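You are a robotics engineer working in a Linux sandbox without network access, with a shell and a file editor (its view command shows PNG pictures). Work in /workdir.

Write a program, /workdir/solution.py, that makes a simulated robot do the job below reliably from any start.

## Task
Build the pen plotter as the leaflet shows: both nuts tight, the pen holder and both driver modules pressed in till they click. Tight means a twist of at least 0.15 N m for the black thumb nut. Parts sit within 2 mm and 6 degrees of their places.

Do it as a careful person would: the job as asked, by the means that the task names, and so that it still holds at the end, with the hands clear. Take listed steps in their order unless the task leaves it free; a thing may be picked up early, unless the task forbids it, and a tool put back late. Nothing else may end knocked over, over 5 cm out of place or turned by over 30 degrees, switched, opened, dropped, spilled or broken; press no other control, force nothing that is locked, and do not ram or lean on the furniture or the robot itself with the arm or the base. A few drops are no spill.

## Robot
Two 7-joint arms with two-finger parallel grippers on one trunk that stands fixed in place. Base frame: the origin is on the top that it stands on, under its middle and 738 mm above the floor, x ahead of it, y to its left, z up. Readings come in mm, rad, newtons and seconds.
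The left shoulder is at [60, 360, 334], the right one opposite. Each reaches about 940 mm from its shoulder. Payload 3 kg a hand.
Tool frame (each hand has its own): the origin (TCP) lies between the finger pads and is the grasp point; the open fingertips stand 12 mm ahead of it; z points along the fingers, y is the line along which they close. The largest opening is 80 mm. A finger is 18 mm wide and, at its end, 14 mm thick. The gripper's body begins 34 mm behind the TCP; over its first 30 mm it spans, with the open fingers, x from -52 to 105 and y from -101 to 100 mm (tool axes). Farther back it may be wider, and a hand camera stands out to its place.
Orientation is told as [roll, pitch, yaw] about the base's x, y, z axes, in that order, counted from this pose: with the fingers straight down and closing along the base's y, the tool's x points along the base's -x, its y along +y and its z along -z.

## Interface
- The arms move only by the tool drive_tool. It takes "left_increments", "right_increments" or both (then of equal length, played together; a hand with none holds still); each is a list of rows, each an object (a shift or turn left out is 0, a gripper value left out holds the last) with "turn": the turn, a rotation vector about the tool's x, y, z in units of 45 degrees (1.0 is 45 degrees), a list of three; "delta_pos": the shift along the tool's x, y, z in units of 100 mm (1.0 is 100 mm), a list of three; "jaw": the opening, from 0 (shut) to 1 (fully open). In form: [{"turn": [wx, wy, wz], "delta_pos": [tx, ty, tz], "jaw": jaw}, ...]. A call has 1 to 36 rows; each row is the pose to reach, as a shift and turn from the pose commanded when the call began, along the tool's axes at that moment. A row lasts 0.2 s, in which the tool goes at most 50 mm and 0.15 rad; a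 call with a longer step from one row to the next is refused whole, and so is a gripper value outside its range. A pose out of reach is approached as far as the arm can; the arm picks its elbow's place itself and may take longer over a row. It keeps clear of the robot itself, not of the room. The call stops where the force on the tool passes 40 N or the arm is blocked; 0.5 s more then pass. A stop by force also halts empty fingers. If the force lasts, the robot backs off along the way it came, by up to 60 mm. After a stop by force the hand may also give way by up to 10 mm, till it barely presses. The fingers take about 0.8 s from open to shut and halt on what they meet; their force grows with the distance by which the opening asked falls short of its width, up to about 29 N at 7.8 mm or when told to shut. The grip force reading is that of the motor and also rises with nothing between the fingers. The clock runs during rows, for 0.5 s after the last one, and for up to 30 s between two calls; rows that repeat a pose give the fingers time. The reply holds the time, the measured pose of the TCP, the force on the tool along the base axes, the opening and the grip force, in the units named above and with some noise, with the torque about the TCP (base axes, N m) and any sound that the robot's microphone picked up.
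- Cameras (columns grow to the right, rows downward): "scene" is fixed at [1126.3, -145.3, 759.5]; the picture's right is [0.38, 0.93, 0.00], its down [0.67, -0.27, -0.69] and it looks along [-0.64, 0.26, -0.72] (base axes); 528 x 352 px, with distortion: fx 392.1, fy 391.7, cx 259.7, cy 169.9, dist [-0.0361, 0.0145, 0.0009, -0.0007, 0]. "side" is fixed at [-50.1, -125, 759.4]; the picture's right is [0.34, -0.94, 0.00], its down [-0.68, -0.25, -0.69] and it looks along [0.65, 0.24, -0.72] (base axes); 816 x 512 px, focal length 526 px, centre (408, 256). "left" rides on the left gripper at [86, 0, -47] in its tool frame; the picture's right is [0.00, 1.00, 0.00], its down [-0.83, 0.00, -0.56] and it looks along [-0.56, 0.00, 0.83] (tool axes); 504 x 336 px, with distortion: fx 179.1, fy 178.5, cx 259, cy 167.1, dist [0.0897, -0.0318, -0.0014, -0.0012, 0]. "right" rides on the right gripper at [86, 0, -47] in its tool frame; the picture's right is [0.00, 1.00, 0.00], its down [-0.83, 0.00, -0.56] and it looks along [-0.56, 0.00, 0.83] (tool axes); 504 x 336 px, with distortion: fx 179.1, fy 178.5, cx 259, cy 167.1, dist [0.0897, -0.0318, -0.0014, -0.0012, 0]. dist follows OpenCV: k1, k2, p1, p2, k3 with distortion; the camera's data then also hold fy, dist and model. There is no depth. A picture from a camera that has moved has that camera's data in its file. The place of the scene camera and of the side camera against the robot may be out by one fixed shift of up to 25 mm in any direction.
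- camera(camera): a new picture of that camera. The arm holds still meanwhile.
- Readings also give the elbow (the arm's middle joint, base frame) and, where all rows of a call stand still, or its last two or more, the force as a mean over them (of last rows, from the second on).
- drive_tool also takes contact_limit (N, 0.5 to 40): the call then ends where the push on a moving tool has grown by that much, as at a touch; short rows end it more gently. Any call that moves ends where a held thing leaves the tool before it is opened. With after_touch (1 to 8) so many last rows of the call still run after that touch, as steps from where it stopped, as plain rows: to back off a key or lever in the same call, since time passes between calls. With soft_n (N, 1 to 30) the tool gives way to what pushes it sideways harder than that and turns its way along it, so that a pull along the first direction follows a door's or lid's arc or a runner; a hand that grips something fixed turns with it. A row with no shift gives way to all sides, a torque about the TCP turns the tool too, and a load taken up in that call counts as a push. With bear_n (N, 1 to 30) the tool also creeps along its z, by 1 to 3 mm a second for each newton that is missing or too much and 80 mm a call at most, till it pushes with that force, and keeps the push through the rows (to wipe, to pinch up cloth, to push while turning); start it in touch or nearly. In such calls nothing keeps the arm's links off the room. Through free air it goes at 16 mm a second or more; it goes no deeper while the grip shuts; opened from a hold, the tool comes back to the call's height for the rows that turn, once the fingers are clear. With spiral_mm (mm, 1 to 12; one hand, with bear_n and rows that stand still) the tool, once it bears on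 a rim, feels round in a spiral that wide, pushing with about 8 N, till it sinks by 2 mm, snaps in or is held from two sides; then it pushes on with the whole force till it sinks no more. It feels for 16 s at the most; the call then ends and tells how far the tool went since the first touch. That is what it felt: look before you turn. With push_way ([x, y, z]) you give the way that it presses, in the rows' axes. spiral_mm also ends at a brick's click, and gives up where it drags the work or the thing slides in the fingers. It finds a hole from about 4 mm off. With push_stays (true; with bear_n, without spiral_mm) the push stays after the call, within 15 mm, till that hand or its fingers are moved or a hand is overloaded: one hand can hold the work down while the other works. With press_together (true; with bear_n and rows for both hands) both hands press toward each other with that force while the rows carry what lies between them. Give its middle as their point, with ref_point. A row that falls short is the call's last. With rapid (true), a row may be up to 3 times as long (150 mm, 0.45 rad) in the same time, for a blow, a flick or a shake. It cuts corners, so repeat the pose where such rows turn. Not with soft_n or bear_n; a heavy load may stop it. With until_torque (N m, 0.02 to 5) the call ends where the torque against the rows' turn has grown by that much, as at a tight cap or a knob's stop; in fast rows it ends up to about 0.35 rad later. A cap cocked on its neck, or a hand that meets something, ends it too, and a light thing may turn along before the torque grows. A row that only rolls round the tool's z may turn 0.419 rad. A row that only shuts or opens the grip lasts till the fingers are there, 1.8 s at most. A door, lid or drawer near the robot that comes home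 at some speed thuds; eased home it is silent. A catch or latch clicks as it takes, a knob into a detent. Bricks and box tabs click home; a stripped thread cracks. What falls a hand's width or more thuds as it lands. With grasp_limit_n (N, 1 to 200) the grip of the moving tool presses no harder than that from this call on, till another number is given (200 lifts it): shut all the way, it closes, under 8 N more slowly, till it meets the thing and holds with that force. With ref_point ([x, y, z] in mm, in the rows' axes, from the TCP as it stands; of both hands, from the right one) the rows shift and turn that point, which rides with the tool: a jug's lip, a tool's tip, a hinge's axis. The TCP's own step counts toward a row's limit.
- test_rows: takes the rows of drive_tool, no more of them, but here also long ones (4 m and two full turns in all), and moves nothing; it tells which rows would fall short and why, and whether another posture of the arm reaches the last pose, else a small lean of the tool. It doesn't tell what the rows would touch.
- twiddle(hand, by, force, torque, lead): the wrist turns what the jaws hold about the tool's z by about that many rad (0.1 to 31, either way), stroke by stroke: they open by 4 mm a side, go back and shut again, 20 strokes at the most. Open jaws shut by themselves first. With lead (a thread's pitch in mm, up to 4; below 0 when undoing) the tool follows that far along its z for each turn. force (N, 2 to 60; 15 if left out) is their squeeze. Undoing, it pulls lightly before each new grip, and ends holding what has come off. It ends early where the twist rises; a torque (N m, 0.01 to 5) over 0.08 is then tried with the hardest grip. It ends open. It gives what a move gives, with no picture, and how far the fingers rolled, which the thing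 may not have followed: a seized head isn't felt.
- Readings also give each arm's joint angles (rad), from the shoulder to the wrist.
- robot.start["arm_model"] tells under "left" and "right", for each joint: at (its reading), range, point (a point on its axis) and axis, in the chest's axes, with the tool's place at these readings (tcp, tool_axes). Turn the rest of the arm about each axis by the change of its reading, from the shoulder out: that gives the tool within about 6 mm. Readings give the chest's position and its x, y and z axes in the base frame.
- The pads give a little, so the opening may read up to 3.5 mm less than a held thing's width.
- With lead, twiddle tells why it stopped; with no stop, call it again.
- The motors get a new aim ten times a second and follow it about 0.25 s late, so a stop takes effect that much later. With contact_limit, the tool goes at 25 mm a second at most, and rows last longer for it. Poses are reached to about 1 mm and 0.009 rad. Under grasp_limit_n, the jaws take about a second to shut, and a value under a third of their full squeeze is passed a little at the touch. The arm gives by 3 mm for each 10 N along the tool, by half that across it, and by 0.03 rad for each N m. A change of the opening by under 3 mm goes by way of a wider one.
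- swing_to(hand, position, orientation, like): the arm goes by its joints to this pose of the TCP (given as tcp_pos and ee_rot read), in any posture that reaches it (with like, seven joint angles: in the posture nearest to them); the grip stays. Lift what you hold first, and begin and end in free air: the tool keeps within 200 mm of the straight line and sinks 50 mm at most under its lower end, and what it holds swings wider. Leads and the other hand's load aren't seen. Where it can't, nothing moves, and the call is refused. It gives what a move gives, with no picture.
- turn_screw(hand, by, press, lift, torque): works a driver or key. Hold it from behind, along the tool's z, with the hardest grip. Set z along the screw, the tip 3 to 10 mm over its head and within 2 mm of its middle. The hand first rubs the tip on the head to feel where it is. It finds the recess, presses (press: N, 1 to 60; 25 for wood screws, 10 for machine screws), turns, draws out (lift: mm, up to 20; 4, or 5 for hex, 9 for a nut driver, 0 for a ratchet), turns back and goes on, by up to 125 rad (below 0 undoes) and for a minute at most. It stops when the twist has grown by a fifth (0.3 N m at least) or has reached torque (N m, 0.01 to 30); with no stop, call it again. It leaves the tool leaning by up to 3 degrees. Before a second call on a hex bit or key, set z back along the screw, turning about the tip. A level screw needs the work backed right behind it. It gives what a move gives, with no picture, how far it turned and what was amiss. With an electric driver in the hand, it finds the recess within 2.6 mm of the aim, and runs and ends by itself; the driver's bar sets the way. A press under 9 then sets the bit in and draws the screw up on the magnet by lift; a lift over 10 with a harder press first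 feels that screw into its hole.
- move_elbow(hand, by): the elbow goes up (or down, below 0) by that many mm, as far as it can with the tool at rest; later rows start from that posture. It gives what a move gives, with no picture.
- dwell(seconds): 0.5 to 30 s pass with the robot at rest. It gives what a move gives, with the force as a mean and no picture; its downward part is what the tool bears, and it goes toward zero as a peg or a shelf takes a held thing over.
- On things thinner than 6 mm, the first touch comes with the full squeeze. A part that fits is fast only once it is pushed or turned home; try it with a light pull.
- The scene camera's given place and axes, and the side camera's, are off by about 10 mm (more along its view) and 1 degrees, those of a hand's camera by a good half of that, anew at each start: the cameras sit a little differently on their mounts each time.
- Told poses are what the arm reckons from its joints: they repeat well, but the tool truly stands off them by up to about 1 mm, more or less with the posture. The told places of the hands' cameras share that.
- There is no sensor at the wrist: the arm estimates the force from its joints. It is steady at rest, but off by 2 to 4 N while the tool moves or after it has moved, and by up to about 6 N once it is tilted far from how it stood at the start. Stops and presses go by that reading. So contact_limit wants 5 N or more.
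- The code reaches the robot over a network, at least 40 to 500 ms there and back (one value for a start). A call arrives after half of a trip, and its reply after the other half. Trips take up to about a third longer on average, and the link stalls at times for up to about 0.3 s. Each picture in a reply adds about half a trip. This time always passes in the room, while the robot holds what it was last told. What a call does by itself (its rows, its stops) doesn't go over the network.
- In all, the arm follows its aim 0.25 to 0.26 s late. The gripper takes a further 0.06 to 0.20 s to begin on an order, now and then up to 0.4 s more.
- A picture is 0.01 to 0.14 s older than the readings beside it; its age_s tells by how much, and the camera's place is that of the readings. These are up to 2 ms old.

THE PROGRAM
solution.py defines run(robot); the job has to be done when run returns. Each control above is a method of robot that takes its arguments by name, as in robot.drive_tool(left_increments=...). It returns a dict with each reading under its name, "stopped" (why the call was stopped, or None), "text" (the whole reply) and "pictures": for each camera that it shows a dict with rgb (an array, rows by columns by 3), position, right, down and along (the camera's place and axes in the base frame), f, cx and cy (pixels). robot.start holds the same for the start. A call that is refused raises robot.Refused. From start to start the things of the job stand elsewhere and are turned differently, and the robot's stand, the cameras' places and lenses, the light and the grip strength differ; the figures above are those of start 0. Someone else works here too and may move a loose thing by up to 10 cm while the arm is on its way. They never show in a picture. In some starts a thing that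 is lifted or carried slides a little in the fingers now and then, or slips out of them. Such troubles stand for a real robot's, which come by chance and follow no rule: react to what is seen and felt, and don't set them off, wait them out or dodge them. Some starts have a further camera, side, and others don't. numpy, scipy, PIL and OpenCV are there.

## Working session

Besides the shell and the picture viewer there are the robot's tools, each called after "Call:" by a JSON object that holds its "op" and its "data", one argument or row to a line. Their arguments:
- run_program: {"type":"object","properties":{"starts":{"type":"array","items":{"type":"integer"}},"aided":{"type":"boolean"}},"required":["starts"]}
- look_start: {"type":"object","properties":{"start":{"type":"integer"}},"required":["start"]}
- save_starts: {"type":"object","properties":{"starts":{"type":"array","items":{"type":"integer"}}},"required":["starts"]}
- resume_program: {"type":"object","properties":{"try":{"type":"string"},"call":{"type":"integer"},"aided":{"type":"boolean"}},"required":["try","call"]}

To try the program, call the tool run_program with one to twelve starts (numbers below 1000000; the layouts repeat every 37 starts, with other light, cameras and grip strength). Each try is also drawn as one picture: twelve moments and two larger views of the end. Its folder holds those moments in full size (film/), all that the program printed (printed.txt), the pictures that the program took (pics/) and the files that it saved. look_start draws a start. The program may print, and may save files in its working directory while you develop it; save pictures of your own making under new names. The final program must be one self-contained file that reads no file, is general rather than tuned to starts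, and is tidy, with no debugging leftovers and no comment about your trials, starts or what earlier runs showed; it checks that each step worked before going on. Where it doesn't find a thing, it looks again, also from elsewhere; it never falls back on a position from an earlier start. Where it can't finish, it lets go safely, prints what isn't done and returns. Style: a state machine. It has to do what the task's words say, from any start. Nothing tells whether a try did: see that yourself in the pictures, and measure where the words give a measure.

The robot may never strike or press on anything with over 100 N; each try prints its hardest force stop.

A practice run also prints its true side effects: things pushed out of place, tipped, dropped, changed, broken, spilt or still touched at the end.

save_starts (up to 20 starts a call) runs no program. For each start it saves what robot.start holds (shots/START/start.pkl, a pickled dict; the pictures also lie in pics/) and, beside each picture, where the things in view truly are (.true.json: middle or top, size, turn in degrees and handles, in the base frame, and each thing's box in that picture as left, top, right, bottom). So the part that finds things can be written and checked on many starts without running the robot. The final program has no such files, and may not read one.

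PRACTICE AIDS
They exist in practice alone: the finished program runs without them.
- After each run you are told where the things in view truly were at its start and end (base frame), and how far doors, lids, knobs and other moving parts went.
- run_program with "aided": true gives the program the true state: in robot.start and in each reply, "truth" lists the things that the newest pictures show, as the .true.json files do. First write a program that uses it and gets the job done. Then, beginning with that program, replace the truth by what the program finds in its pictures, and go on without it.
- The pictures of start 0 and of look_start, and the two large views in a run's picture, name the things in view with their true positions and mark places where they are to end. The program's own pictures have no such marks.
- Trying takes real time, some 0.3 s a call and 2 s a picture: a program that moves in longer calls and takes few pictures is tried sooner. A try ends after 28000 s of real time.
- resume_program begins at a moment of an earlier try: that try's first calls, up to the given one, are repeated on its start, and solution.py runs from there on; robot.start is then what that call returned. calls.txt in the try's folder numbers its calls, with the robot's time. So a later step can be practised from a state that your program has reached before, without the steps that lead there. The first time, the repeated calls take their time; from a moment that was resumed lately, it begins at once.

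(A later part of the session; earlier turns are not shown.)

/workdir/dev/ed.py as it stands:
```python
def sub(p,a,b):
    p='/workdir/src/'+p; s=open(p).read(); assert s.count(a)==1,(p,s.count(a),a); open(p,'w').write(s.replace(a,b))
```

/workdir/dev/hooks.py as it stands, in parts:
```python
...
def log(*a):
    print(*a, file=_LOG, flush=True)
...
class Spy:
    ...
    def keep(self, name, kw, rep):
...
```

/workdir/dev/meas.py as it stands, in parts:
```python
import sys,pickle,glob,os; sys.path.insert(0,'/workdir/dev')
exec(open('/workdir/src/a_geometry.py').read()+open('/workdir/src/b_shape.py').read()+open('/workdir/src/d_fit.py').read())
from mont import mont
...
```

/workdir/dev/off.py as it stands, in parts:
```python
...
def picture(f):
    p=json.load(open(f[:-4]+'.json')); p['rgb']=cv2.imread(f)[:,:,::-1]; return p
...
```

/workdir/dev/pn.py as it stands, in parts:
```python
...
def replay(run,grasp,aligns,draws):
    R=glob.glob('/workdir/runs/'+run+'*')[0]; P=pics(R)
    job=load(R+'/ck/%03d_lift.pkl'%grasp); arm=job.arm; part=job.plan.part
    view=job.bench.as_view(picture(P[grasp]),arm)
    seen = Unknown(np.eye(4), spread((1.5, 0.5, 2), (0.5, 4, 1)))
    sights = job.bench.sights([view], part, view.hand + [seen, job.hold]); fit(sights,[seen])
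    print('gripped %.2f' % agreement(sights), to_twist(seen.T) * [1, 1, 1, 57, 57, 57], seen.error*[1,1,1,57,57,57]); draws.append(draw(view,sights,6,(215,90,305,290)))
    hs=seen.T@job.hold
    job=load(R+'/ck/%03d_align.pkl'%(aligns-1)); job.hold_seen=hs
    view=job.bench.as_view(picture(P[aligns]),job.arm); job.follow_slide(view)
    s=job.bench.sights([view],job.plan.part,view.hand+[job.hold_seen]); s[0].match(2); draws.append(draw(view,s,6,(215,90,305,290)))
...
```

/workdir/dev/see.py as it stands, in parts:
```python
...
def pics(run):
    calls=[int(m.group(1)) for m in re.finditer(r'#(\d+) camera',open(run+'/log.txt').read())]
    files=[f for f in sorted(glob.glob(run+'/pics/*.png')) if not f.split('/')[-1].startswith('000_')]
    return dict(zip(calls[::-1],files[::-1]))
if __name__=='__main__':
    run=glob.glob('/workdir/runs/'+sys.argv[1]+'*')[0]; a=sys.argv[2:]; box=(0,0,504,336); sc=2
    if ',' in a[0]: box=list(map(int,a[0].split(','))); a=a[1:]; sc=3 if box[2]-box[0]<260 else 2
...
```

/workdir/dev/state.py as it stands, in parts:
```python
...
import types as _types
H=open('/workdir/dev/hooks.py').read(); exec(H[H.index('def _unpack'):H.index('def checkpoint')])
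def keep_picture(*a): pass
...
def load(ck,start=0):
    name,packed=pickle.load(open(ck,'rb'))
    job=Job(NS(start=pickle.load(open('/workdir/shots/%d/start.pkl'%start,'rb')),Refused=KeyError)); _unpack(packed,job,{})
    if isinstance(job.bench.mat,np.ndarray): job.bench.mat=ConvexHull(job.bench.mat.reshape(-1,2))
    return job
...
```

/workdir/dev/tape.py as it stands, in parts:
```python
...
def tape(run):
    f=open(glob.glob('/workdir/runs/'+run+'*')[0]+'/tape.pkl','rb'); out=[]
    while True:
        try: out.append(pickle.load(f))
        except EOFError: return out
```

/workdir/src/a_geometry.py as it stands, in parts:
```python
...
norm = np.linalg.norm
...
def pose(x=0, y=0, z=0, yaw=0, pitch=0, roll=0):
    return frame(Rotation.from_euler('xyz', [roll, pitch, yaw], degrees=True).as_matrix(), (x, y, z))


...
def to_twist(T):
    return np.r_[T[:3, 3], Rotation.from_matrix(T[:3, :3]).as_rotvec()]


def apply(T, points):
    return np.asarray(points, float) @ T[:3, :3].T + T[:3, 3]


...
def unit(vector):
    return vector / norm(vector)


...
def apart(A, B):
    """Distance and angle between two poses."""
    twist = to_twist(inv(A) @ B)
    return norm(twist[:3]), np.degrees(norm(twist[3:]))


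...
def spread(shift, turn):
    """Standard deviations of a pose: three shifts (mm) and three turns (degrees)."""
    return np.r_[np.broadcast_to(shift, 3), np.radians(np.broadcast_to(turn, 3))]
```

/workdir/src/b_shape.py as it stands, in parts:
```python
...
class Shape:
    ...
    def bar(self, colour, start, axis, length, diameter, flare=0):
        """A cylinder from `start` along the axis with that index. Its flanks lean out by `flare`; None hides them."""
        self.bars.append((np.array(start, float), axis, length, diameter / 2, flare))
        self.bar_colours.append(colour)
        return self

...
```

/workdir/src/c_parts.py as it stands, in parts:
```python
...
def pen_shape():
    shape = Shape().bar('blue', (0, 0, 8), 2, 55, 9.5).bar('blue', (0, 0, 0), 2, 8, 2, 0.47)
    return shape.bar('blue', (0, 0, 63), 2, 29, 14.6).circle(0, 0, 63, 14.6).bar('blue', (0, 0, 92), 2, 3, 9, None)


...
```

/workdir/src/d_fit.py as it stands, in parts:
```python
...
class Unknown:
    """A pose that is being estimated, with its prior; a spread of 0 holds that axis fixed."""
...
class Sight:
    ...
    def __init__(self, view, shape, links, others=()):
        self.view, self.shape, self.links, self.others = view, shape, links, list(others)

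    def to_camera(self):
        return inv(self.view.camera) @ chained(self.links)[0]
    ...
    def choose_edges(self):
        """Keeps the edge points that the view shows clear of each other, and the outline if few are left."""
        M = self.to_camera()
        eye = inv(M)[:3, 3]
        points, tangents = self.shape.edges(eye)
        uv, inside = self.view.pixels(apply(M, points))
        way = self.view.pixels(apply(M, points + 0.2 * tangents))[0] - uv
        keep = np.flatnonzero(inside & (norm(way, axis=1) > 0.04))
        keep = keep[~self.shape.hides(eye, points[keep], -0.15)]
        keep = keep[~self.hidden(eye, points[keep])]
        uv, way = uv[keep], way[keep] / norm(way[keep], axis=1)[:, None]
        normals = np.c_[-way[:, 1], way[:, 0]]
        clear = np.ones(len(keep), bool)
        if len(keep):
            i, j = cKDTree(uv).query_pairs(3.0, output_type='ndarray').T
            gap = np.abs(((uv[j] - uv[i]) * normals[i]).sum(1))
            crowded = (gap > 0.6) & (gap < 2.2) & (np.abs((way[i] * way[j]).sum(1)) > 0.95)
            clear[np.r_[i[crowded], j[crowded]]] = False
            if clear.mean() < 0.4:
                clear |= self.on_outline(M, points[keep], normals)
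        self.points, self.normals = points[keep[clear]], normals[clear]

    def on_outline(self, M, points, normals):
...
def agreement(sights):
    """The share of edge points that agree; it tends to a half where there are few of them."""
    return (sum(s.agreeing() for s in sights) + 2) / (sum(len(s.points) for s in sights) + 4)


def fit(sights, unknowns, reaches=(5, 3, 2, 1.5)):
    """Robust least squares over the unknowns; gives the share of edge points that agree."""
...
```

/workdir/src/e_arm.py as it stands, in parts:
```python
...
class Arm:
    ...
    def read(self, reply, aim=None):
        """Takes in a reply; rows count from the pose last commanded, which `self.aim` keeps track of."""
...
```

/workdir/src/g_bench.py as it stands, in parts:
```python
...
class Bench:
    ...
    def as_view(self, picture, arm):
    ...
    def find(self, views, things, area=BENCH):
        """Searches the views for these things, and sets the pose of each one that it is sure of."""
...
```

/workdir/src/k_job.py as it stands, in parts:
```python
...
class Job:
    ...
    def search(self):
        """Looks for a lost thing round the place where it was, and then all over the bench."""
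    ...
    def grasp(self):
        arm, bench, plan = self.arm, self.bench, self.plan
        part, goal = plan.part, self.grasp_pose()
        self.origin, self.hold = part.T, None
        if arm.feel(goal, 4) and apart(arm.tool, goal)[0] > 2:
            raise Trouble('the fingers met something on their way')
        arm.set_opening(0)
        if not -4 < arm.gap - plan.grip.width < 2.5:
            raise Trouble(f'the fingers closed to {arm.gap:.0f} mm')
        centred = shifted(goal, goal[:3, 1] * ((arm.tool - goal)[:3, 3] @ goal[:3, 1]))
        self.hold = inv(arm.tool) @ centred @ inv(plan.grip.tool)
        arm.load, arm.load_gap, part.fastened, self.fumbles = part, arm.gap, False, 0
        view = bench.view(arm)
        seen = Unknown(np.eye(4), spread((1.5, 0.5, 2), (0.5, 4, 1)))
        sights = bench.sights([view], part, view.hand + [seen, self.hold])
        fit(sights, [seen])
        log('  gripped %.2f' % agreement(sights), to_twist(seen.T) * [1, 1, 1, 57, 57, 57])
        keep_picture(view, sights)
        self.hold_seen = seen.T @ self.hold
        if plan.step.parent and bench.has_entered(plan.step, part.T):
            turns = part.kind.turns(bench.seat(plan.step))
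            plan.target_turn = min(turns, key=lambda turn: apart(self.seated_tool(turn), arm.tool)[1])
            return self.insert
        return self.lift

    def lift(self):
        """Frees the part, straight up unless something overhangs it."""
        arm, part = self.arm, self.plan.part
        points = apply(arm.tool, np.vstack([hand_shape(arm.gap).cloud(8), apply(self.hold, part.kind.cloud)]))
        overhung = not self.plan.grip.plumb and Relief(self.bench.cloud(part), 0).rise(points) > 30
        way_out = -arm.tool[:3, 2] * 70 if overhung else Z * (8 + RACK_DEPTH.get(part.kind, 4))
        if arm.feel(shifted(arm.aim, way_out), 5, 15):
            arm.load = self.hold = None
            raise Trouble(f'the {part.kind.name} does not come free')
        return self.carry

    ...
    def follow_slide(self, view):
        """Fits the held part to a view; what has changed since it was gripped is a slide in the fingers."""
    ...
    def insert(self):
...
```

View /workdir/v/see.png

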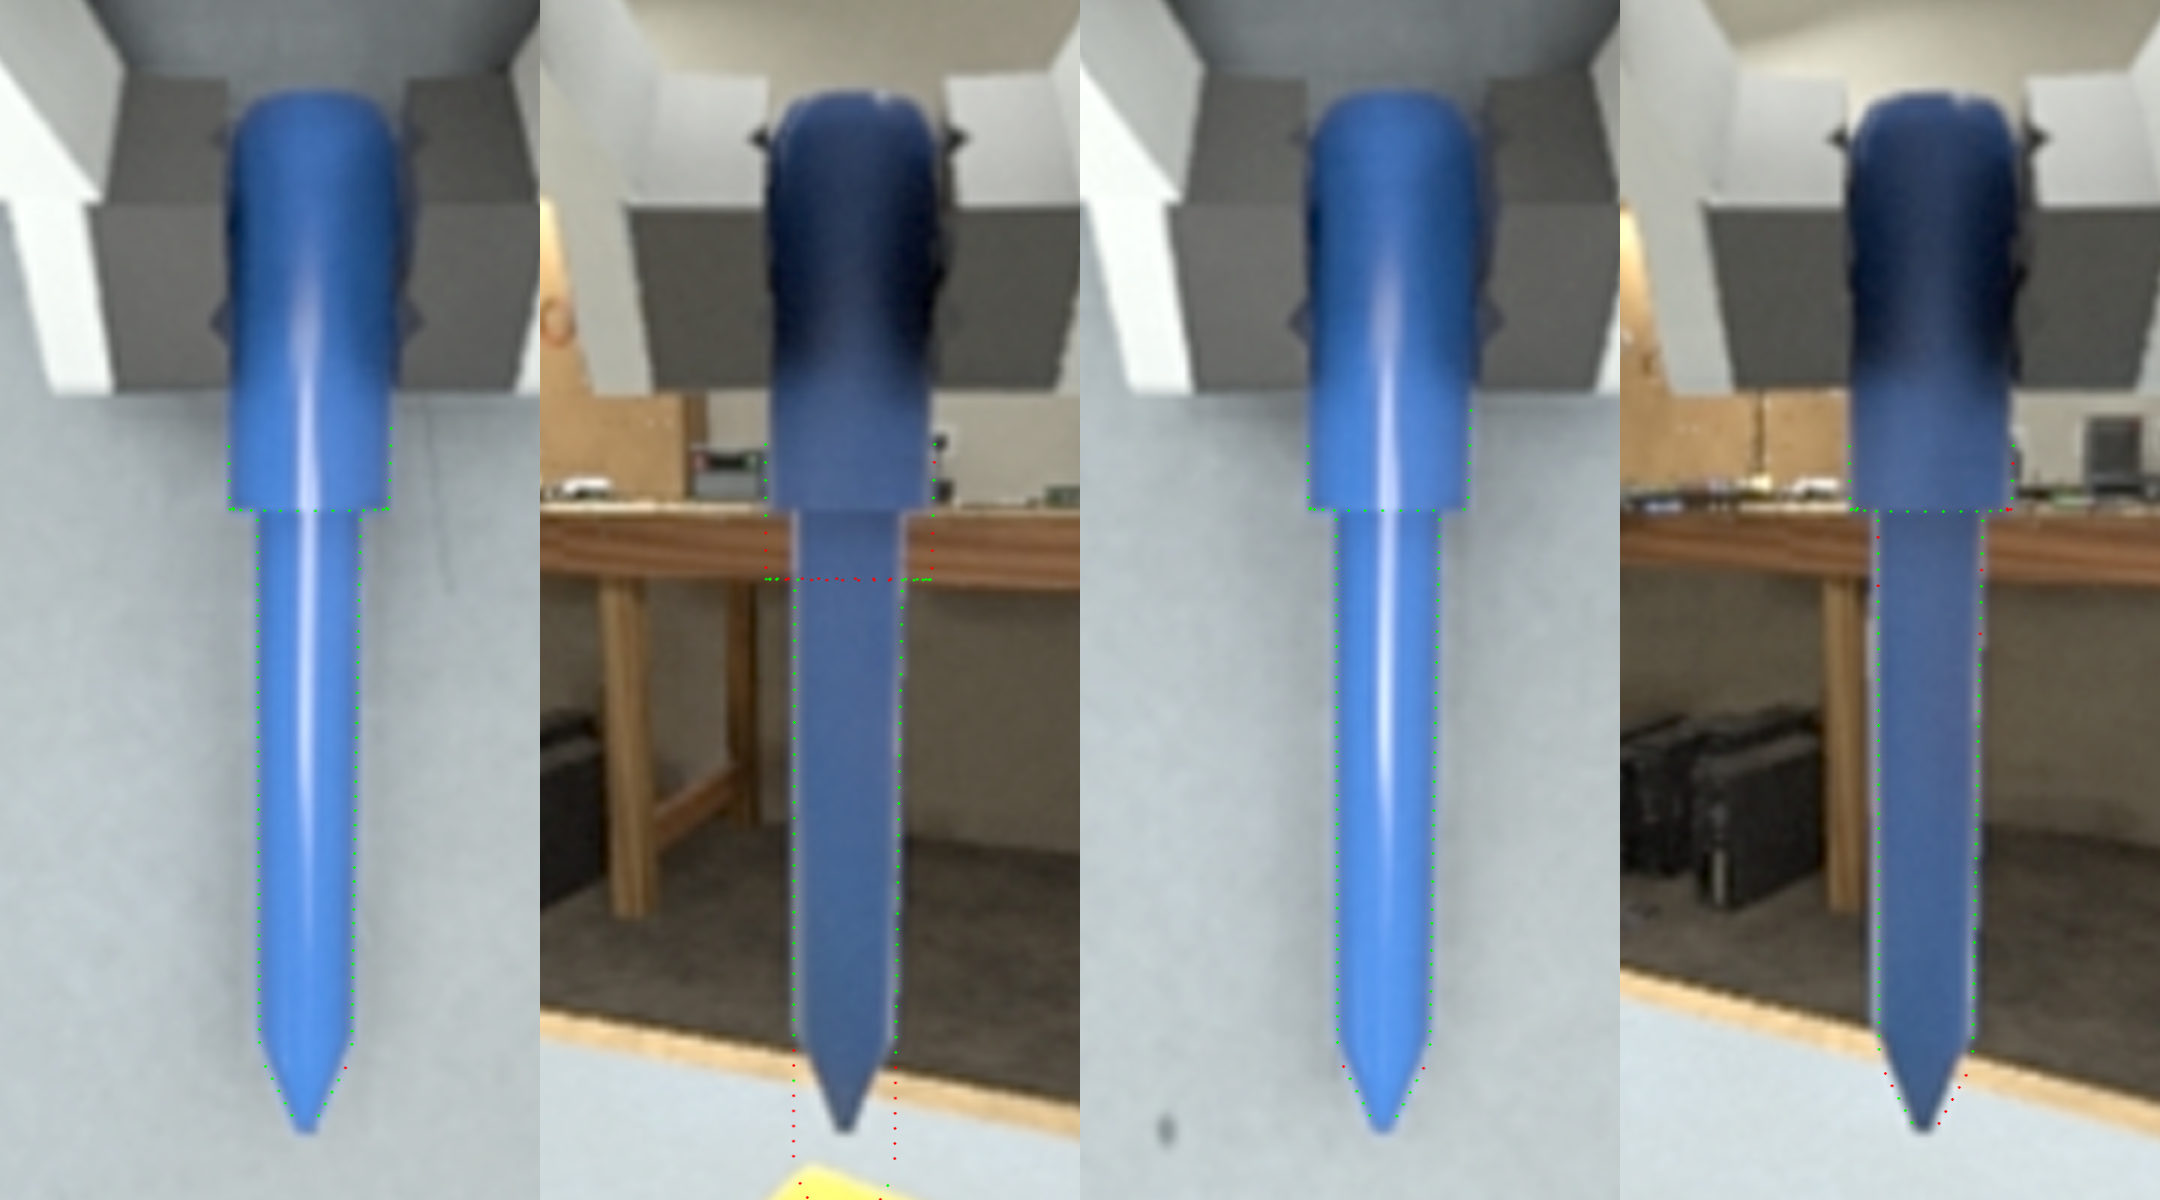

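```bash
cd /workdir; cat > dev/sl.py <<'E'
import glob,re,sys
N={'sled':'bed sled','bed':'paper bed','gantry':'plotter gantry','motor':'sled motor','spacer':'spacer tube','controller':'controller board','pen':'plotter pen','nut':'black thumb nut','module':'driver module','holder':'pen holder'}
for f in sorted(glob.glob('runs/0[12]*/log.txt')):
    plan=None; state=None; tr=[]; 
    for l in open(f):
        if l.startswith('plan'): plan=l.split(); tr=[]; lean=l[l.find('lean'):].strip(); frm=re.findall(r' p(-?\d+)',l)
        if l.startswith('=='): state=l.split()[1]
        kind=plan and next((w for w in plan if w in N),None)
        if plan and kind and 'TRUE '+N[kind] in l and state in('lift','carry'):
            m=re.search(r'\] (\S+) (\S+) \[',l); tr.append(m.group(2) if m else '?')
        if l.strip().startswith('load') and state=='align': load=l.strip()
        if 'SLID' in l: print(f[5:-8],kind,lean,frm,'tilts',tr,re.sub(r' +',' ',load)[:90])
E
python3 dev/sl.py
```

```text
012_start1 motor  [] tilts ['0'] load 0.79 [ 0.9 0.09 -0.04 -0.08 -3.43 0.18] change [-0.04 -0.1 1.13 -0.04 -5.52 0.2 ]
012_start1 motor  [] tilts ['1'] load 0.41 [ 0.14 0.05 0.91 -0.03 0.1 0.21] change [-0.66 0.07 0.89 -0.11 6.36 0.5 ]
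013_start1 spacer  [] tilts ['0'] load 0.90 [-1.3 0.08 0.78 0.44 0.96 0. ] change [-2.35 -0.05 0.99 -0.05 1.18 0.01]
013_start1 spacer  [] tilts ['0'] load 0.89 [-1.23 0.07 0.72 0.47 0.99 0. ] change [-2.29 -0.05 0.93 -0.01 1.22 0.01]
015_start2 motor  [] tilts ['0'] load 0.90 [ 1.25 0.51 -0.41 -0.01 -1.08 -0.35] change [ 1.98 -0.03 0. 0.03 -0.55 -0.32]
015_start2 motor  [] tilts ['0'] load 0.86 [ 1.18 0.51 -0.44 -0.03 -1.67 -0.41] change [ 1.91 -0.03 -0.02 0.01 -1.14 -0.38]
015_start3 module  [] tilts ['0'] load 0.92 [ 0.78 0.21 -0.56 0.01 1.68 -0.05] change [ 1.06 -0.06 0.11 0.04 6.32 -0.31]
015_start3 module  [] tilts ['0'] load 0.94 [ 0.69 0.25 -0.44 -0.01 2.11 0.09] change [ 0.97 -0.02 0.22 0.02 6.75 -0.17]
015_start3 spacer  [] tilts ['1'] load 0.88 [-1.65 0.12 0.19 0.4 0.98 0. ] change [-1.92 -0.06 0.62 -0.2 1.4 0.01]
015_start3 spacer  [] tilts ['1'] load 0.89 [-1.46 0.09 0.07 0.42 0.87 0. ] change [-1.73 -0.09 0.5 -0.19 1.29 0.01]
015_start3 nut  [] tilts ['0'] load 0.81 [-0.14 0.1 -0.62 -0. 2.55 -0. ] change [ 0.64 -0.03 -0.89 0.05 2.81 -0. ]
015_start3 nut  [] tilts ['0'] load 0.82 [-0.18 0.08 -0.6 -0.03 2.48 -0. ] change [ 0.6 -0.05 -0.87 0.02 2.73 -0. ]
015_start3 nut  [] tilts ['0', '0'] load 0.90 [ 0.6 0.17 -0.1 -0.02 1.09 0. ] change [ 2.65 0.07 -2.29 -0.01 6.27 -0. ]
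015_start3 nut  [] tilts ['0'] load 0.81 [-0.16 0.12 -0.48 -0.01 2.35 -0. ] change [ 0.57 -0.01 -0.85 -0.03 2.98 0. ]
015_start3 nut  [] tilts ['0'] load 0.86 [ 0.02 0.11 -0.57 -0.02 2.38 -0. ] change [ 0.75 -0.02 -0.94 -0.04 3.01 0. ]
015_start3 motor  [] tilts ['0'] load 0.79 [ 1.59 0.17 -1.14 -0.05 1.84 0.65] change [ 1.88 0.06 -1.17 0.01 3.11 0.04]
015_start3 motor  [] tilts ['0'] load 0.68 [ 1.7 0.22 -1.32 -0.08 0.78 0.55] change [ 1.98 0.11 -1.34 -0.01 2.06 -0.06]
015_start4 motor  [] tilts ['0'] load 0.84 [ 2.28 0.28 -1.55 0.04 2.2 -0.2 ] change [ 2.41 -0.04 -1.33 0.04 1.92 -0.43]
015_start4 motor  [] tilts ['0'] load 0.78 [ 2.61 0.25 -1.75 -0.01 2. -0.28] change [ 2.74 -0.07 -1.53 -0. 1.72 -0.51]
019_start1 motor lean 0 -> 0 ['7', '7'] tilts ['0', '0'] load [0.78 0.42 0.44 0.16] [ 0.01 -0.08 -0.62 -0.1 4.34 0.08] middle [540.23 188. 56.65]
019_start1 module lean 0 -> 0 ['7', '7'] tilts ['0', '0', '0'] load [0.8 0.66 0.44 0.43] [ 0. 0.01 -0.05 0.01 -1.68 -0.02] middle [592.85 109.9 60.67]
019_start5 motor lean 5 -> 3 ['-25', '-20'] tilts ['4', '5'] load [0.54 0.39 0.26 0.15] [-0.13 0.06 -1.36 0.02 -1.94 0.04] middle [280.07 40.01 28.39]
019_start5 module lean 0 -> 0 ['7', '7'] tilts ['1', '1', '1'] load [0.82 0.69 0.51 0.45] [-0.01 -0.01 0.03 0. -2.49 -0. ] middle [627.6 176.04 60.67]
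019_start5 module lean 90 -> 60 ['-15', '15'] tilts ['90', '90', '60'] load [0.95 0.94 0.78 0.67] [ 0.67 0.01 -0.06 -0.08 1.74 0.05] middle [660.14 40.03 26.57]
019_start5 module lean 90 -> 60 ['15', '-15'] tilts ['93', '63'] load [0.81 0.41 0.26 0.18] [-2.07 -0.01 0.03 0. -1.24 -0.01] middle [662.04 40.87 25.9 ]
019_start5 module lean 90 -> 60 ['-0', '-30'] tilts ['93', '69', '62'] load [0.66 0.43 0.28 0.25] [-0.83 -0.03 0.82 -0. -0.95 -0.01] middle [660.67 40.98 24.77]
019_start5 module lean 90 -> 65 ['15', '-10'] tilts ['93', '68'] load [0.79 0.32 0.23 0.11] [-1.15 0.01 0.23 -0.01 -0.48 0.01] middle [680.49 40.57 25.99]
020_start18 module lean 0 -> 0 ['7', '7'] tilts ['0', '0', '0'] load [0.95 0.76 0.69 0.47] [-0.01 -0.05 -0.09 0.04 -2.09 -0.01] middle [608.62 93.65 60.28
020_start18 module lean 0 -> 0 ['0', '-0'] tilts ['0', '0'] load [0.78 0.61 0.65 0.55] [0.01 0.01 0.14 0. 1.74 0.01] middle [580.5 88.78 48.46]
020_start18 nut lean 0 -> 0 ['0', '-0'] tilts ['0', '0'] load [0.87 0.22 0.28 0.41] [ 0.02 0.11 -0.24 0.03 2.19 -0. ] middle [431.3 141.63 123.89]
020_start18 nut lean 0 -> 0 ['34', '34'] tilts ['9', '9'] load [0.87 0.83 0.57 0.41] [-0.2 0.03 0.5 0.03 2.99 -0. ] middle [359.46 0.77 23.23]
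020_start18 nut lean 0 -> 0 ['0', '-0'] tilts ['1', '1'] load [0.81 0.13 0.3 0.36] [ 0.01 0.11 -0.3 0.03 2.19 -0. ] middle [603.15 169.17 123.03]
020_start5 module lean 0 -> 0 ['7', '7'] tilts ['0', '1', '1', '1'] load [0.9 0.6 0.52 0.57] [-0.02 -0.01 0.01 0.05 -2.61 -0. ] middle [627.18 175.21 60.5 ]
020_start5 module lean 0 -> 0 ['-0', '0'] tilts ['0', '0'] load [0.61 0.57 0.74 0.45] [-0.17 0.21 5.15 -0.11 5.75 0.04] middle [598.87 173.28 43.69]
020_start5 spacer lean 0 -> 0 ['7', '7'] tilts ['0', '0'] load [0.66 0.62 0.67 0.69] [ 0.03 0.06 8.25 -0.07 1.64 -0. ] middle [453.56 240.82 138.86]
020_start5 spacer lean 0 -> 0 ['7', '7'] tilts ['0', '0'] load [0.73 0.92 0.91 0.55] [-0.05 -0.04 4.63 -0.08 -2.2 0.01] middle [455.72 238.69 131.32
020_start8 controller lean 0 -> 0 ['-7', '-7'] tilts ['0', '2'] load [0.93 0.53 0.38 0.42] [ 0.03 0.01 0.85 0.13 2.41 -0.09] middle [619.45 128.1 35.19]
020_start8 module lean 0 -> 0 ['7', '7'] tilts ['1', '0', '1'] load [0.92 0.71 0.55 0.47] [ 0.02 0.02 -0.14 0.02 -2.15 -0.02] middle [632.89 135.31 60.23
020_start8 spacer lean 0 -> 0 ['26', '26'] tilts ['0', '1'] load [0.62 0.7 0.78 0.86] [ 0.02 0.14 11.09 -0.34 -0.46 -0. ] middle [637.33 211.23 136.32
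020_start8 gantry lean 0 -> 0 ['-0', '-0'] tilts ['0', '0'] load [0.35 0.93 0.91 0.31] [-0.08 -0.03 4.51 -0.04 -0.15 0.27] middle [547.91 205.25 121.7
021_start2 pen lean 0 -> 0 ['0', '0'] tilts ['1', '0'] load [0.93 0.95 0.78 0.69] [ 0.03 0.04 0.15 0.03 -1.58 0. ] middle [528.85 156.45 167.56]
021_start3 motor lean 90 -> 35 ['0', '55'] tilts ['90', '35', '35'] load [0.91 0.86 0.76 0.6 ] [ 0.19 0.05 -3.03 0. 0. 0. ] middle [319.67 159.95 32.46]
021_start3 module lean 0 -> 0 ['0', '-0'] tilts ['1', '0'] load [0.53 0.51 0.73 0.38] [-0.19 0.05 5.01 0. 0. 0. ] middle [567.31 84.52 43.69]
021_start3 motor lean 0 -> 0 ['34', '34'] tilts ['0', '0', '1'] load [0.71 0.71 0.57 0.42] [-0.2 -0.05 1.19 0. 0. 0. ] middle [299.39 139.33 25.48]
022_start3 pen lean 87 -> 0 ['45', '-42'] tilts ['88', '25', '0'] load [0.89 0.77 0.72 0.57] [ 3.78 0.11 0.17 -0.27 4.67 -0.01] middle [515.72 131.78 179.26
022_start3 pen lean 87 -> 0 ['45', '-42'] tilts ['88', '25', '0'] load [0.73 0.71 0.68 0.63] [ 0.87 0.06 0.4 -0.05 1.87 0. ] middle [517.98 128.19 166.97]
022_start3 pen lean 87 -> 0 ['45', '-42'] tilts ['87', '87', '27', '1'] load [0.81 0.71 0.58 0.46] [ 3.72 0.05 0.18 -0.23 4.39 -0. ] middle [514.5 132.19 179.74]
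022_start3 pen lean 87 -> 0 ['45', '-42'] tilts ['87', '87', '27', '1', '2'] load [0.79 0.57 0.53 0.34] [-1.69 0.17 -0.25 -0.08 -1.78 0. ] middle [380.19 -2.97 66.12]
022_start3 pen lean 88 -> 88 ['-0', '-0'] tilts ['88', '87'] load [0.87 0.79 0.59 0.25] [ 1.63 -0.19 -1.08 -0.02 1.58 0.09] middle [300.38 141. 24.68]
022_start3 pen lean 88 -> 88 ['-0', '-0'] tilts ['90', '90', '90'] load [0.66 0.47 0.48 0.48] [ 1.7 -0.02 -2.43 -0. 3.13 0.02] middle [299.21 137.69 28.11]
```

```bash
cd /workdir; python3 - <<'E'
import sys; sys.path.insert(0,'dev')
from ed import sub
sub('c_parts.py',"""    shape = Shape().bar('blue', (0, 0, 8), 2, 55, 9.5).bar('blue', (0, 0, 0), 2, 8, 2, 0.47)""",
"""    shape = Shape().bar('blue', (0, 0, 10), 2, 53, 9.5).bar('blue', (0, 0, 0), 2, 10, 2, 0.37)""")
sub('d_fit.py',"""        self.view, self.shape, self.links, self.others = view, shape, links, list(others)
""","""        self.view, self.shape, self.links, self.others = view, shape, links, list(others)
        self.least_slant = 0
""")
sub('d_fit.py',"""        self.points, self.normals = points[keep[clear]], normals[clear]
""","""        clear &= np.abs(normals[:, 1]) >= self.least_slant
        self.points, self.normals = points[keep[clear]], normals[clear]
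""")
E
cat > dev/fs.py <<'E'
# regression of follow_slide over recorded align views
from state import *
from see import pics
import re
NM={v:k for k,v in NAMES.items()}
def cases(pats):
    for pat in pats:
      for R in sorted(glob.glob('/workdir/runs/'+pat+'*')):
        P=pics(R); tp=tape(os.path.basename(R)); first=int(sorted(os.listdir(R+'/ck'))[0][:3])
        L=open(R+'/log.txt').read().split('\n')
        for ck in sorted(glob.glob(R+'/ck/*_align.pkl')):
            n=int(os.path.basename(ck)[:3])
            lifts=[c for c in sorted(glob.glob(R+'/ck/*_lift.pkl')) if int(os.path.basename(c)[:3])<=n]
            if n+1 not in P or not lifts: continue
            g=int(os.path.basename(lifts[-1])[:3])
            if g not in P: continue
            yield R,P,g,n,tp,first
def true_mid(tp,k,kind,near):
    for name,kw,rep in tp[k::-1]:
        c=[np.array(t['centre']) for t in (rep.get('truth') or []) if t['name']==NM[kind]] if isinstance(rep,dict) else []
        if c: return min(c,key=lambda p:norm(p-near))
def one(R,P,g,n,tp,first):
    job=load(R+'/ck/%03d_lift.pkl'%g); arm=job.arm; part=job.plan.part
    view=job.bench.as_view(picture(P[g]),arm); hold0=job.hold
    job.see_hold(view) if hasattr(job,'see_hold') else None
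    hs=job.hold_seen; lifted=arm.tool
    job=load(R+'/ck/%03d_align.pkl'%n); job.hold_seen=hs; job.hold=hold0; job.origin=lifted@hold0
    view=job.bench.as_view(picture(P[n+1]),job.arm); job.follow_slide(view)
    kind=job.plan.part.kind; a,b=(apply(job.arm.tool@h,kind.middle) for h in (hold0,job.hold))
    t=true_mid(tp,n+1-first,kind.name,a)
    return kind.name,job.plan.grip.plumb,(t-a if t is not None else np.zeros(3)*np.nan),b-a,apart(hold0,job.hold)[1],job,view
if __name__=='__main__':
    VERBOSE[0]='-v' in sys.argv; N=0
    for c in cases([a for a in sys.argv[1:] if a!='-v']):
        try: k,plumb,true,est,ang,*_=one(*c)
        except Exception as e: print('err',os.path.basename(c[0]),c[3],repr(e)); continue
        N+=1
        if norm(est)>0.01 or ang>0.01 or norm(true)>2.2: print(os.path.basename(c[0]),c[3],k,'plumb' if plumb else 'free','true',true.round(1),'est',est.round(1),'ang %.1f'%ang, 'BAD' if norm(true-est)>2.5 else '')
    print(N,'cases')
E
python3 - <<'E'
import sys; sys.path.insert(0,'/workdir/dev')
from ed import sub
sub('k_job.py','''        view = bench.view(arm)
        seen = Unknown(np.eye(4), spread((1.5, 0.5, 2), (0.5, 4, 1)))
        sights = bench.sights([view], part, view.hand + [seen, self.hold])
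        fit(sights, [seen])
        log('  gripped %.2f' % agreement(sights), to_twist(seen.T) * [1, 1, 1, 57, 57, 57])
        keep_picture(view, sights)
        self.hold_seen = seen.T @ self.hold
        if plan''','''        self.see_hold(bench.view(arm))
        if plan''')
sub('k_job.py','''    def lift(self):''','''    def see_hold(self, view):
        """Notes how the part looks in the fingers, to tell a slide by later."""
        seen = Unknown(np.eye(4), spread((1.5, 0.5, 2), (0.5, 4, 1)))
        sights = self.bench.sights([view], self.plan.part, view.hand + [seen, self.hold])
        fit(sights, [seen])
        log('  gripped %.2f' % agreement(sights), to_twist(seen.T) * [1, 1, 1, 57, 57, 57])
        keep_picture(view, sights)
        self.hold_seen = seen.T @ self.hold

    def lift(self):''')
E
cd dev; export OMP_NUM_THREADS=1 OPENBLAS_NUM_THREADS=1; time timeout 400 python3 fs.py 019 020 021 022
```

```text
019_start1 79 motor plumb true [ 0.   0.1 -0.1] est [-0.7  0.1  0.6] ang 4.4 
019_start1 389 module free true [2.3 0.8 0.1] est [0. 0. 0.] ang 0.0 
019_start1 440 module free true [-1.5  1.1  1.9] est [0. 0. 0.] ang 0.0 BAD
019_start5 190 motor free true [ 0.7 -1.8  3.1] est [-0.2  0.2  0.5] ang 1.9 BAD
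019_start5 386 module free true [-0.3  0.2  0.1] est [ 1.8  1.  -0. ] ang 0.0 
019_start5 418 module free true [ 0.2  0.5 -1.8] est [ 0.7  0.4 -0.8] ang 0.0 
019_start5 668 module free true [-0.5  0.  -0.2] est [ 1.   0.6 -0.2] ang 0.0 
020_start5 145 spacer plumb true [ -0.1  -0.6 -12.1] est [-0.   0.1 -8.3] ang 0.0 BAD
020_start8 176 spacer plumb true [  0.9   0.  -11.4] est [  0.    0.2 -11.1] ang 0.0 
020_start8 195 gantry plumb true [ 0.2 -0.3 -4.3] est [ 0.1 -0.  -4.5] ang 0.0 
021_start11 74 motor plumb true [  1.   -0.7 -11.7] est [0. 0. 0.] ang 0.0 BAD
021_start11 145 controller free true [  0.3  -0.6 -17. ] est [0. 0. 0.] ang 0.0 BAD
021_start11 177 controller plumb true [ -0.1  -0.5 -15.2] est [0. 0. 0.] ang 0.0 BAD
021_start11 196 module plumb true [ -0.   -0.5 -13.3] est [0. 0. 0.] ang 0.0 BAD
021_start11 219 module plumb true [ -0.2   1.3 -13.1] est [0. 0. 0.] ang 0.0 BAD
021_start11 296 spacer plumb true [ -0.4   0.3 -16.3] est [0. 0. 0.] ang 0.0 BAD
021_start11 322 spacer plumb true [ -0.2  -0.9 -25.2] est [0. 0. 0.] ang 0.0 BAD
021_start2 92 bed plumb true [ -0.3   0.2 -12.2] est [0. 0. 0.] ang 0.0 BAD
021_start2 111 controller plumb true [ -0.2  -1.  -12.4] est [0. 0. 0.] ang 0.0 BAD
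021_start2 130 module plumb true [ -0.6   0.8 -12.1] est [0. 0. 0.] ang 0.0 BAD
021_start2 150 module plumb true [ -0.5   1.1 -11.6] est [0. 0. 0.] ang 0.0 BAD
021_start2 203 spacer free true [  0.7   0.  -15.8] est [0. 0. 0.] ang 0.0 BAD
021_start2 235 spacer plumb true [  0.7  -1.2 -11.8] est [0. 0. 0.] ang 0.0 BAD
021_start2 255 spacer plumb true [ -0.5   1.1 -12.1] est [0. 0. 0.] ang 0.0 BAD
021_start2 275 gantry plumb true [ -0.6   0.2 -12.1] est [0. 0. 0.] ang 0.0 BAD
021_start2 295 nut plumb true [ -1.5   0.3 -12. ] est [0. 0. 0.] ang 0.0 BAD
021_start2 317 nut plumb true [  1.2  -0.3 -14.5] est [0. 0. 0.] ang 0.0 BAD
021_start2 332 nut plumb true [ -1.1  -0.  -12.4] est [0. 0. 0.] ang 0.0 BAD
021_start2 356 motor plumb true [ -0.2   0.6 -10.9] est [0. 0. 0.] ang 0.0 BAD
021_start2 409 holder free true [ 13.2  38.  -46. ] est [0. 0. 0.] ang 0.0 BAD
021_start2 439 holder free true [  3.4  -1.4 -16.7] est [0. 0. 0.] ang 0.0 BAD
021_start2 469 holder free true [ -1.2   1.3 -27.2] est [0. 0. 0.] ang 0.0 BAD
021_start2 499 holder plumb true [  1.2   1.1 -14.9] est [0. 0. 0.] ang 0.0 BAD
021_start2 521 pen plumb true [ -0.2   0.2 -13. ] est [0. 0. 0.] ang 0.0 BAD
021_start3 72 motor free true [  1.2  -0.1 -13.4] est [-0.1 -0.1  3. ] ang 0.0 BAD
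021_start3 145 motor plumb true [  0.2  -0.1 -11.4] est [0. 0. 0.] ang 0.0 BAD
021_start3 177 bed plumb true [  1.2  -0.3 -11.6] est [0. 0. 0.] ang 0.0 BAD
021_start3 196 controller plumb true [  1.2   0.6 -11.6] est [0. 0. 0.] ang 0.0 BAD
021_start3 214 module plumb true [  1.1  -1.1 -12.1] est [0. 0. 0.] ang 0.0 BAD
021_start3 235 module plumb true [  1.3   0.1 -11.9] est [0. 0. 0.] ang 0.0 BAD
021_start3 255 spacer plumb true [  0.4  -2.5 -11.4] est [0. 0. 0.] ang 0.0 BAD
021_start3 274 spacer plumb true [  0.4  -0.3 -10.5] est [0. 0. 0.] ang 0.0 BAD
021_start3 293 gantry plumb true [  0.4  -0.3 -11.4] est [0. 0. 0.] ang 0.0 BAD
021_start3 342 nut plumb true [  1.1  -1.1 -11.6] est [0. 0. 0.] ang 0.0 BAD
021_start3 364 nut plumb true [ -0.4  -1.1 -15.9] est [0. 0. 0.] ang 0.0 BAD
021_start3 409 nut plumb true [  1.4   1.4 -14.4] est [0. 0. 0.] ang 0.0 BAD
021_start3 478 motor plumb true [  2.4  -0.2 -15.7] est [-0.2  0.1 -1.2] ang 0.0 BAD
021_start3 494 motor plumb true [  1.    0.1 -13.1] est [0. 0. 0.] ang 0.0 BAD
021_start3 545 holder plumb true [ -0.8  -0.6 -21. ] est [0. 0. 0.] ang 0.0 BAD
022_start3 648 pen free true [ 0.5 -0.7 -0.7] est [-0.  -0.9 -2.9] ang 3.1 
022_start3 755 pen free true [ 0.4 -0.2 -0.2] est [ 0.8  0.1 -0.7] ang 0.0 
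022_start3 870 pen free true [1.2 2.5 0.6] est [0.6 1.5 0.2] ang 1.6 
022_start3 909 pen free true [-1.1 -1.2  2.9] est [ 2.1  2.8 -5.9] ang 4.3 BAD
140 cases
real	0m32.472s
user	0m29.419s
sys	0m2.645s
```

```bash
cd /workdir/dev; python3 - <<'E'
s=open('fs.py').read()
s=s.replace("t=true_mid(tp,n+1-first,kind.name,a)","cams=[i for i,e in enumerate(tp) if e[0]=='camera']; calls=[int(m) for m in re.findall(r'#(\\d+) camera',open(R+'/log.txt').read())]\n    t=true_mid(tp,cams[calls.index(n+1)],kind.name,a)")
s=s.replace("def one(R,P,g,n,tp,first):","def one(R,P,g,n,tp,first,fake=0,early=0):")
s=s.replace("job.hold_seen=hs; job.hold=hold0;","up=unit(((1-early)*job.arm.tool[2,:3]+early*lifted[2,:3])*(1,0,1)); hs,hold0=(pose(*fake*up)@h for h in (hs,hold0)); job.hold_seen=hs; job.hold=hold0;")
s=s.replace("return kind.name,job.plan.grip.plumb,(t-a if t is not None else np.zeros(3)*np.nan),b-a,","true=t-a if t is not None else np.zeros(3)\n    fk=-fake*job.arm.tool[:3,:3]@up\n    if norm(true-fk)<3.3: true=fk\n    return kind.name,job.plan.grip.plumb,true,b-a,")
s=s[:s.index("if __name__")]+'''if __name__=='__main__':
    VERBOSE[0]='-v' in sys.argv; rng=np.random.default_rng(0); E={0:[],1:[]}
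    for c in cases([a for a in sys.argv[1:] if a!='-v']):
      for fake in (0,rng.uniform(1.5,11)):
        try: k,plumb,true,est,ang,*_=one(*c,fake,rng.random())
        except Exception as e: print('err',os.path.basename(c[0]),c[3],repr(e)); continue
        E[fake>0].append((norm(true-est),ang))
        if norm(true-est)>1.2 or ang>2: print(os.path.basename(c[0]),c[3],k,'plumb' if plumb else 'free','fake %.1f'%fake,'true',true.round(1),'est',est.round(1),'ang %.1f'%ang, 'BAD' if norm(true-est)>2.5 else '')
    for f in E: e=np.array(E[f]); print(f,len(e),'mean err',e.mean(0),'>1.2:',(e[:,0]>1.2).sum(),'>2.5:',(e[:,0]>2.5).sum(),'ang>2',(e[:,1]>2).sum())
'''
open('fs.py','w').write(s)
E
export OMP_NUM_THREADS=1 OPENBLAS_NUM_THREADS=1; time timeout 400 python3 fs.py 019 020 021 022
```

```text
019_start1 79 motor plumb fake 0.0 true [0. 0. 0.] est [-0.7  0.1  0.6] ang 4.4 
019_start1 79 motor plumb fake 1.7 true [-0.   0.  -1.7] est [-0.8  0.1 -1. ] ang 4.3 
019_start1 389 module free fake 2.3 true [ 0.1  0.1 -2.3] est [0. 0. 0.] ang 0.0 
019_start1 440 module free fake 3.8 true [ 0.1 -0.  -3.8] est [0. 0. 0.] ang 0.0 BAD
019_start5 190 motor free fake 0.0 true [ 0.7 -1.8  3.1] est [-0.2  0.2  0.5] ang 1.9 BAD
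019_start5 190 motor free fake 7.0 true [ 0.9 -2.2 -3.9] est [ 0.  -0.1 -6.5] ang 2.0 BAD
019_start5 357 module free fake 10.5 true [ 0.   4.1 -9.7] est [ 0.  -0.2 -6.9] ang 0.0 BAD
019_start5 386 module free fake 0.0 true [0. 0. 0.] est [ 1.8  1.  -0. ] ang 0.0 
019_start5 418 module free fake 5.4 true [ 1.7  1.  -5.1] est [ 2.6  1.4 -6.5] ang 0.0 
019_start5 512 module free fake 9.7 true [ 2.4  4.1 -8.5] est [ 0.5  0.9 -7. ] ang 0.0 BAD
019_start5 636 module free fake 6.6 true [ 3.1  5.4 -2.2] est [0. 0. 0.] ang 0.0 BAD
019_start5 703 module free fake 1.8 true [ 0.   0.  -1.8] est [0. 0. 0.] ang 0.0 
019_start5 735 module free fake 8.7 true [ 4.2  7.3 -2.1] est [0. 0. 0.] ang 0.0 BAD
020_start18 46 motor plumb fake 7.1 true [-0.  -0.  -7.1] est [-0.4 -0.  -7. ] ang 4.6 
020_start5 145 spacer plumb fake 0.0 true [ -0.1  -0.6 -12.1] est [-0.   0.1 -8.3] ang 0.0 BAD
020_start5 145 spacer plumb fake 7.0 true [ -0.1  -0.6 -19.1] est [-0.   0.1 -7. ] ang 0.0 BAD
020_start8 60 motor plumb fake 7.5 true [ 0.   0.  -7.5] est [-0.4  0.1 -7.3] ang 3.5 
020_start8 176 spacer plumb fake 6.1 true [  0.9   0.  -17.5] est [-0.5  0.4 -9. ] ang 2.5 BAD
020_start8 195 gantry plumb fake 7.7 true [  0.2  -0.2 -12. ] est [0. 0. 0.] ang 0.0 BAD
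020_start8 255 nut plumb fake 10.9 true [  0.    0.  -10.9] est [0. 0. 0.] ang 0.0 BAD
020_start8 303 motor plumb fake 8.2 true [ 0.   0.  -8.2] est [ 0.   0.5 -7.3] ang 3.6 
021_start11 74 motor plumb fake 4.9 true [-0.  -0.  -4.9] est [-0.5  0.1 -4.5] ang 4.4 
021_start2 49 motor plumb fake 6.9 true [ 0.   0.  -6.9] est [-0.3  0.1 -6.7] ang 3.7 
021_start2 203 spacer free fake 8.3 true [-0.   7.7 -3. ] est [0. 0. 0.] ang 0.0 BAD
021_start2 356 motor plumb fake 8.1 true [ 0.  -0.  -8.1] est [-0.   0.2 -6.2] ang 0.0 
021_start2 439 holder free fake 10.5 true [-6.3  3.7 -7.6] est [0. 0. 0.] ang 0.0 BAD
021_start3 72 motor free fake 0.0 true [0. 0. 0.] est [-0.1 -0.1  3. ] ang 0.0 BAD
021_start3 72 motor free fake 2.2 true [-0.6 -1.  -1.9] est [-0.7 -1.1  2.6] ang 6.0 BAD
021_start3 364 nut plumb fake 8.4 true [-0.   0.  -8.4] est [-0.3  0.1 -6.1] ang 0.0 
021_start3 478 motor plumb fake 0.0 true [0. 0. 0.] est [-0.2  0.1 -1.2] ang 0.0 
021_start3 494 motor plumb fake 9.6 true [-0.  -0.  -9.6] est [ 0.2 -0.  -8.2] ang 2.0 
022_start3 648 pen free fake 0.0 true [0. 0. 0.] est [-0.  -0.9 -2.9] ang 3.1 BAD
022_start3 648 pen free fake 10.2 true [ 0.7 -2.  -9.9] est [-1.   3.5 -4.8] ang 2.4 BAD
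022_start3 682 pen free fake 8.6 true [ 0.3  4.3 -7.4] est [0. 0. 0.] ang 0.0 BAD
022_start3 718 pen free fake 5.3 true [-1.5  4.6 -2.1] est [-0.7  1.6 -7. ] ang 1.6 BAD
022_start3 787 pen free fake 10.9 true [ 4.7 -9.5 -2.7] est [ 1.2 -2.1  0.2] ang 4.8 BAD
022_start3 789 pen free fake 3.1 true [ 0.  -3.1 -0.2] est [ 0.3 -1.9  0. ] ang 1.6 
022_start3 870 pen free fake 0.0 true [0. 0. 0.] est [0.6 1.5 0.2] ang 1.6 
022_start3 870 pen free fake 10.8 true [  0.    0.  -10.8] est [ 0.1  0.2 -9.3] ang 0.0 
022_start3 909 pen free fake 0.0 true [-1.1 -1.2  2.9] est [ 2.1  2.8 -5.9] ang 4.3 BAD
022_start3 909 pen free fake 9.9 true [-1.1 -1.2 -7. ] est [-1.6 -2.2 -2. ] ang 2.3 BAD
0 140 mean err [0.24 0.11] >1.2: 8 >2.5: 5 ang>2 3
1 140 mean err [1.25 0.35] >1.2: 26 >2.5: 18 ang>2 11
real	0m54.420s
user	0m50.790s
sys	0m3.610s
```

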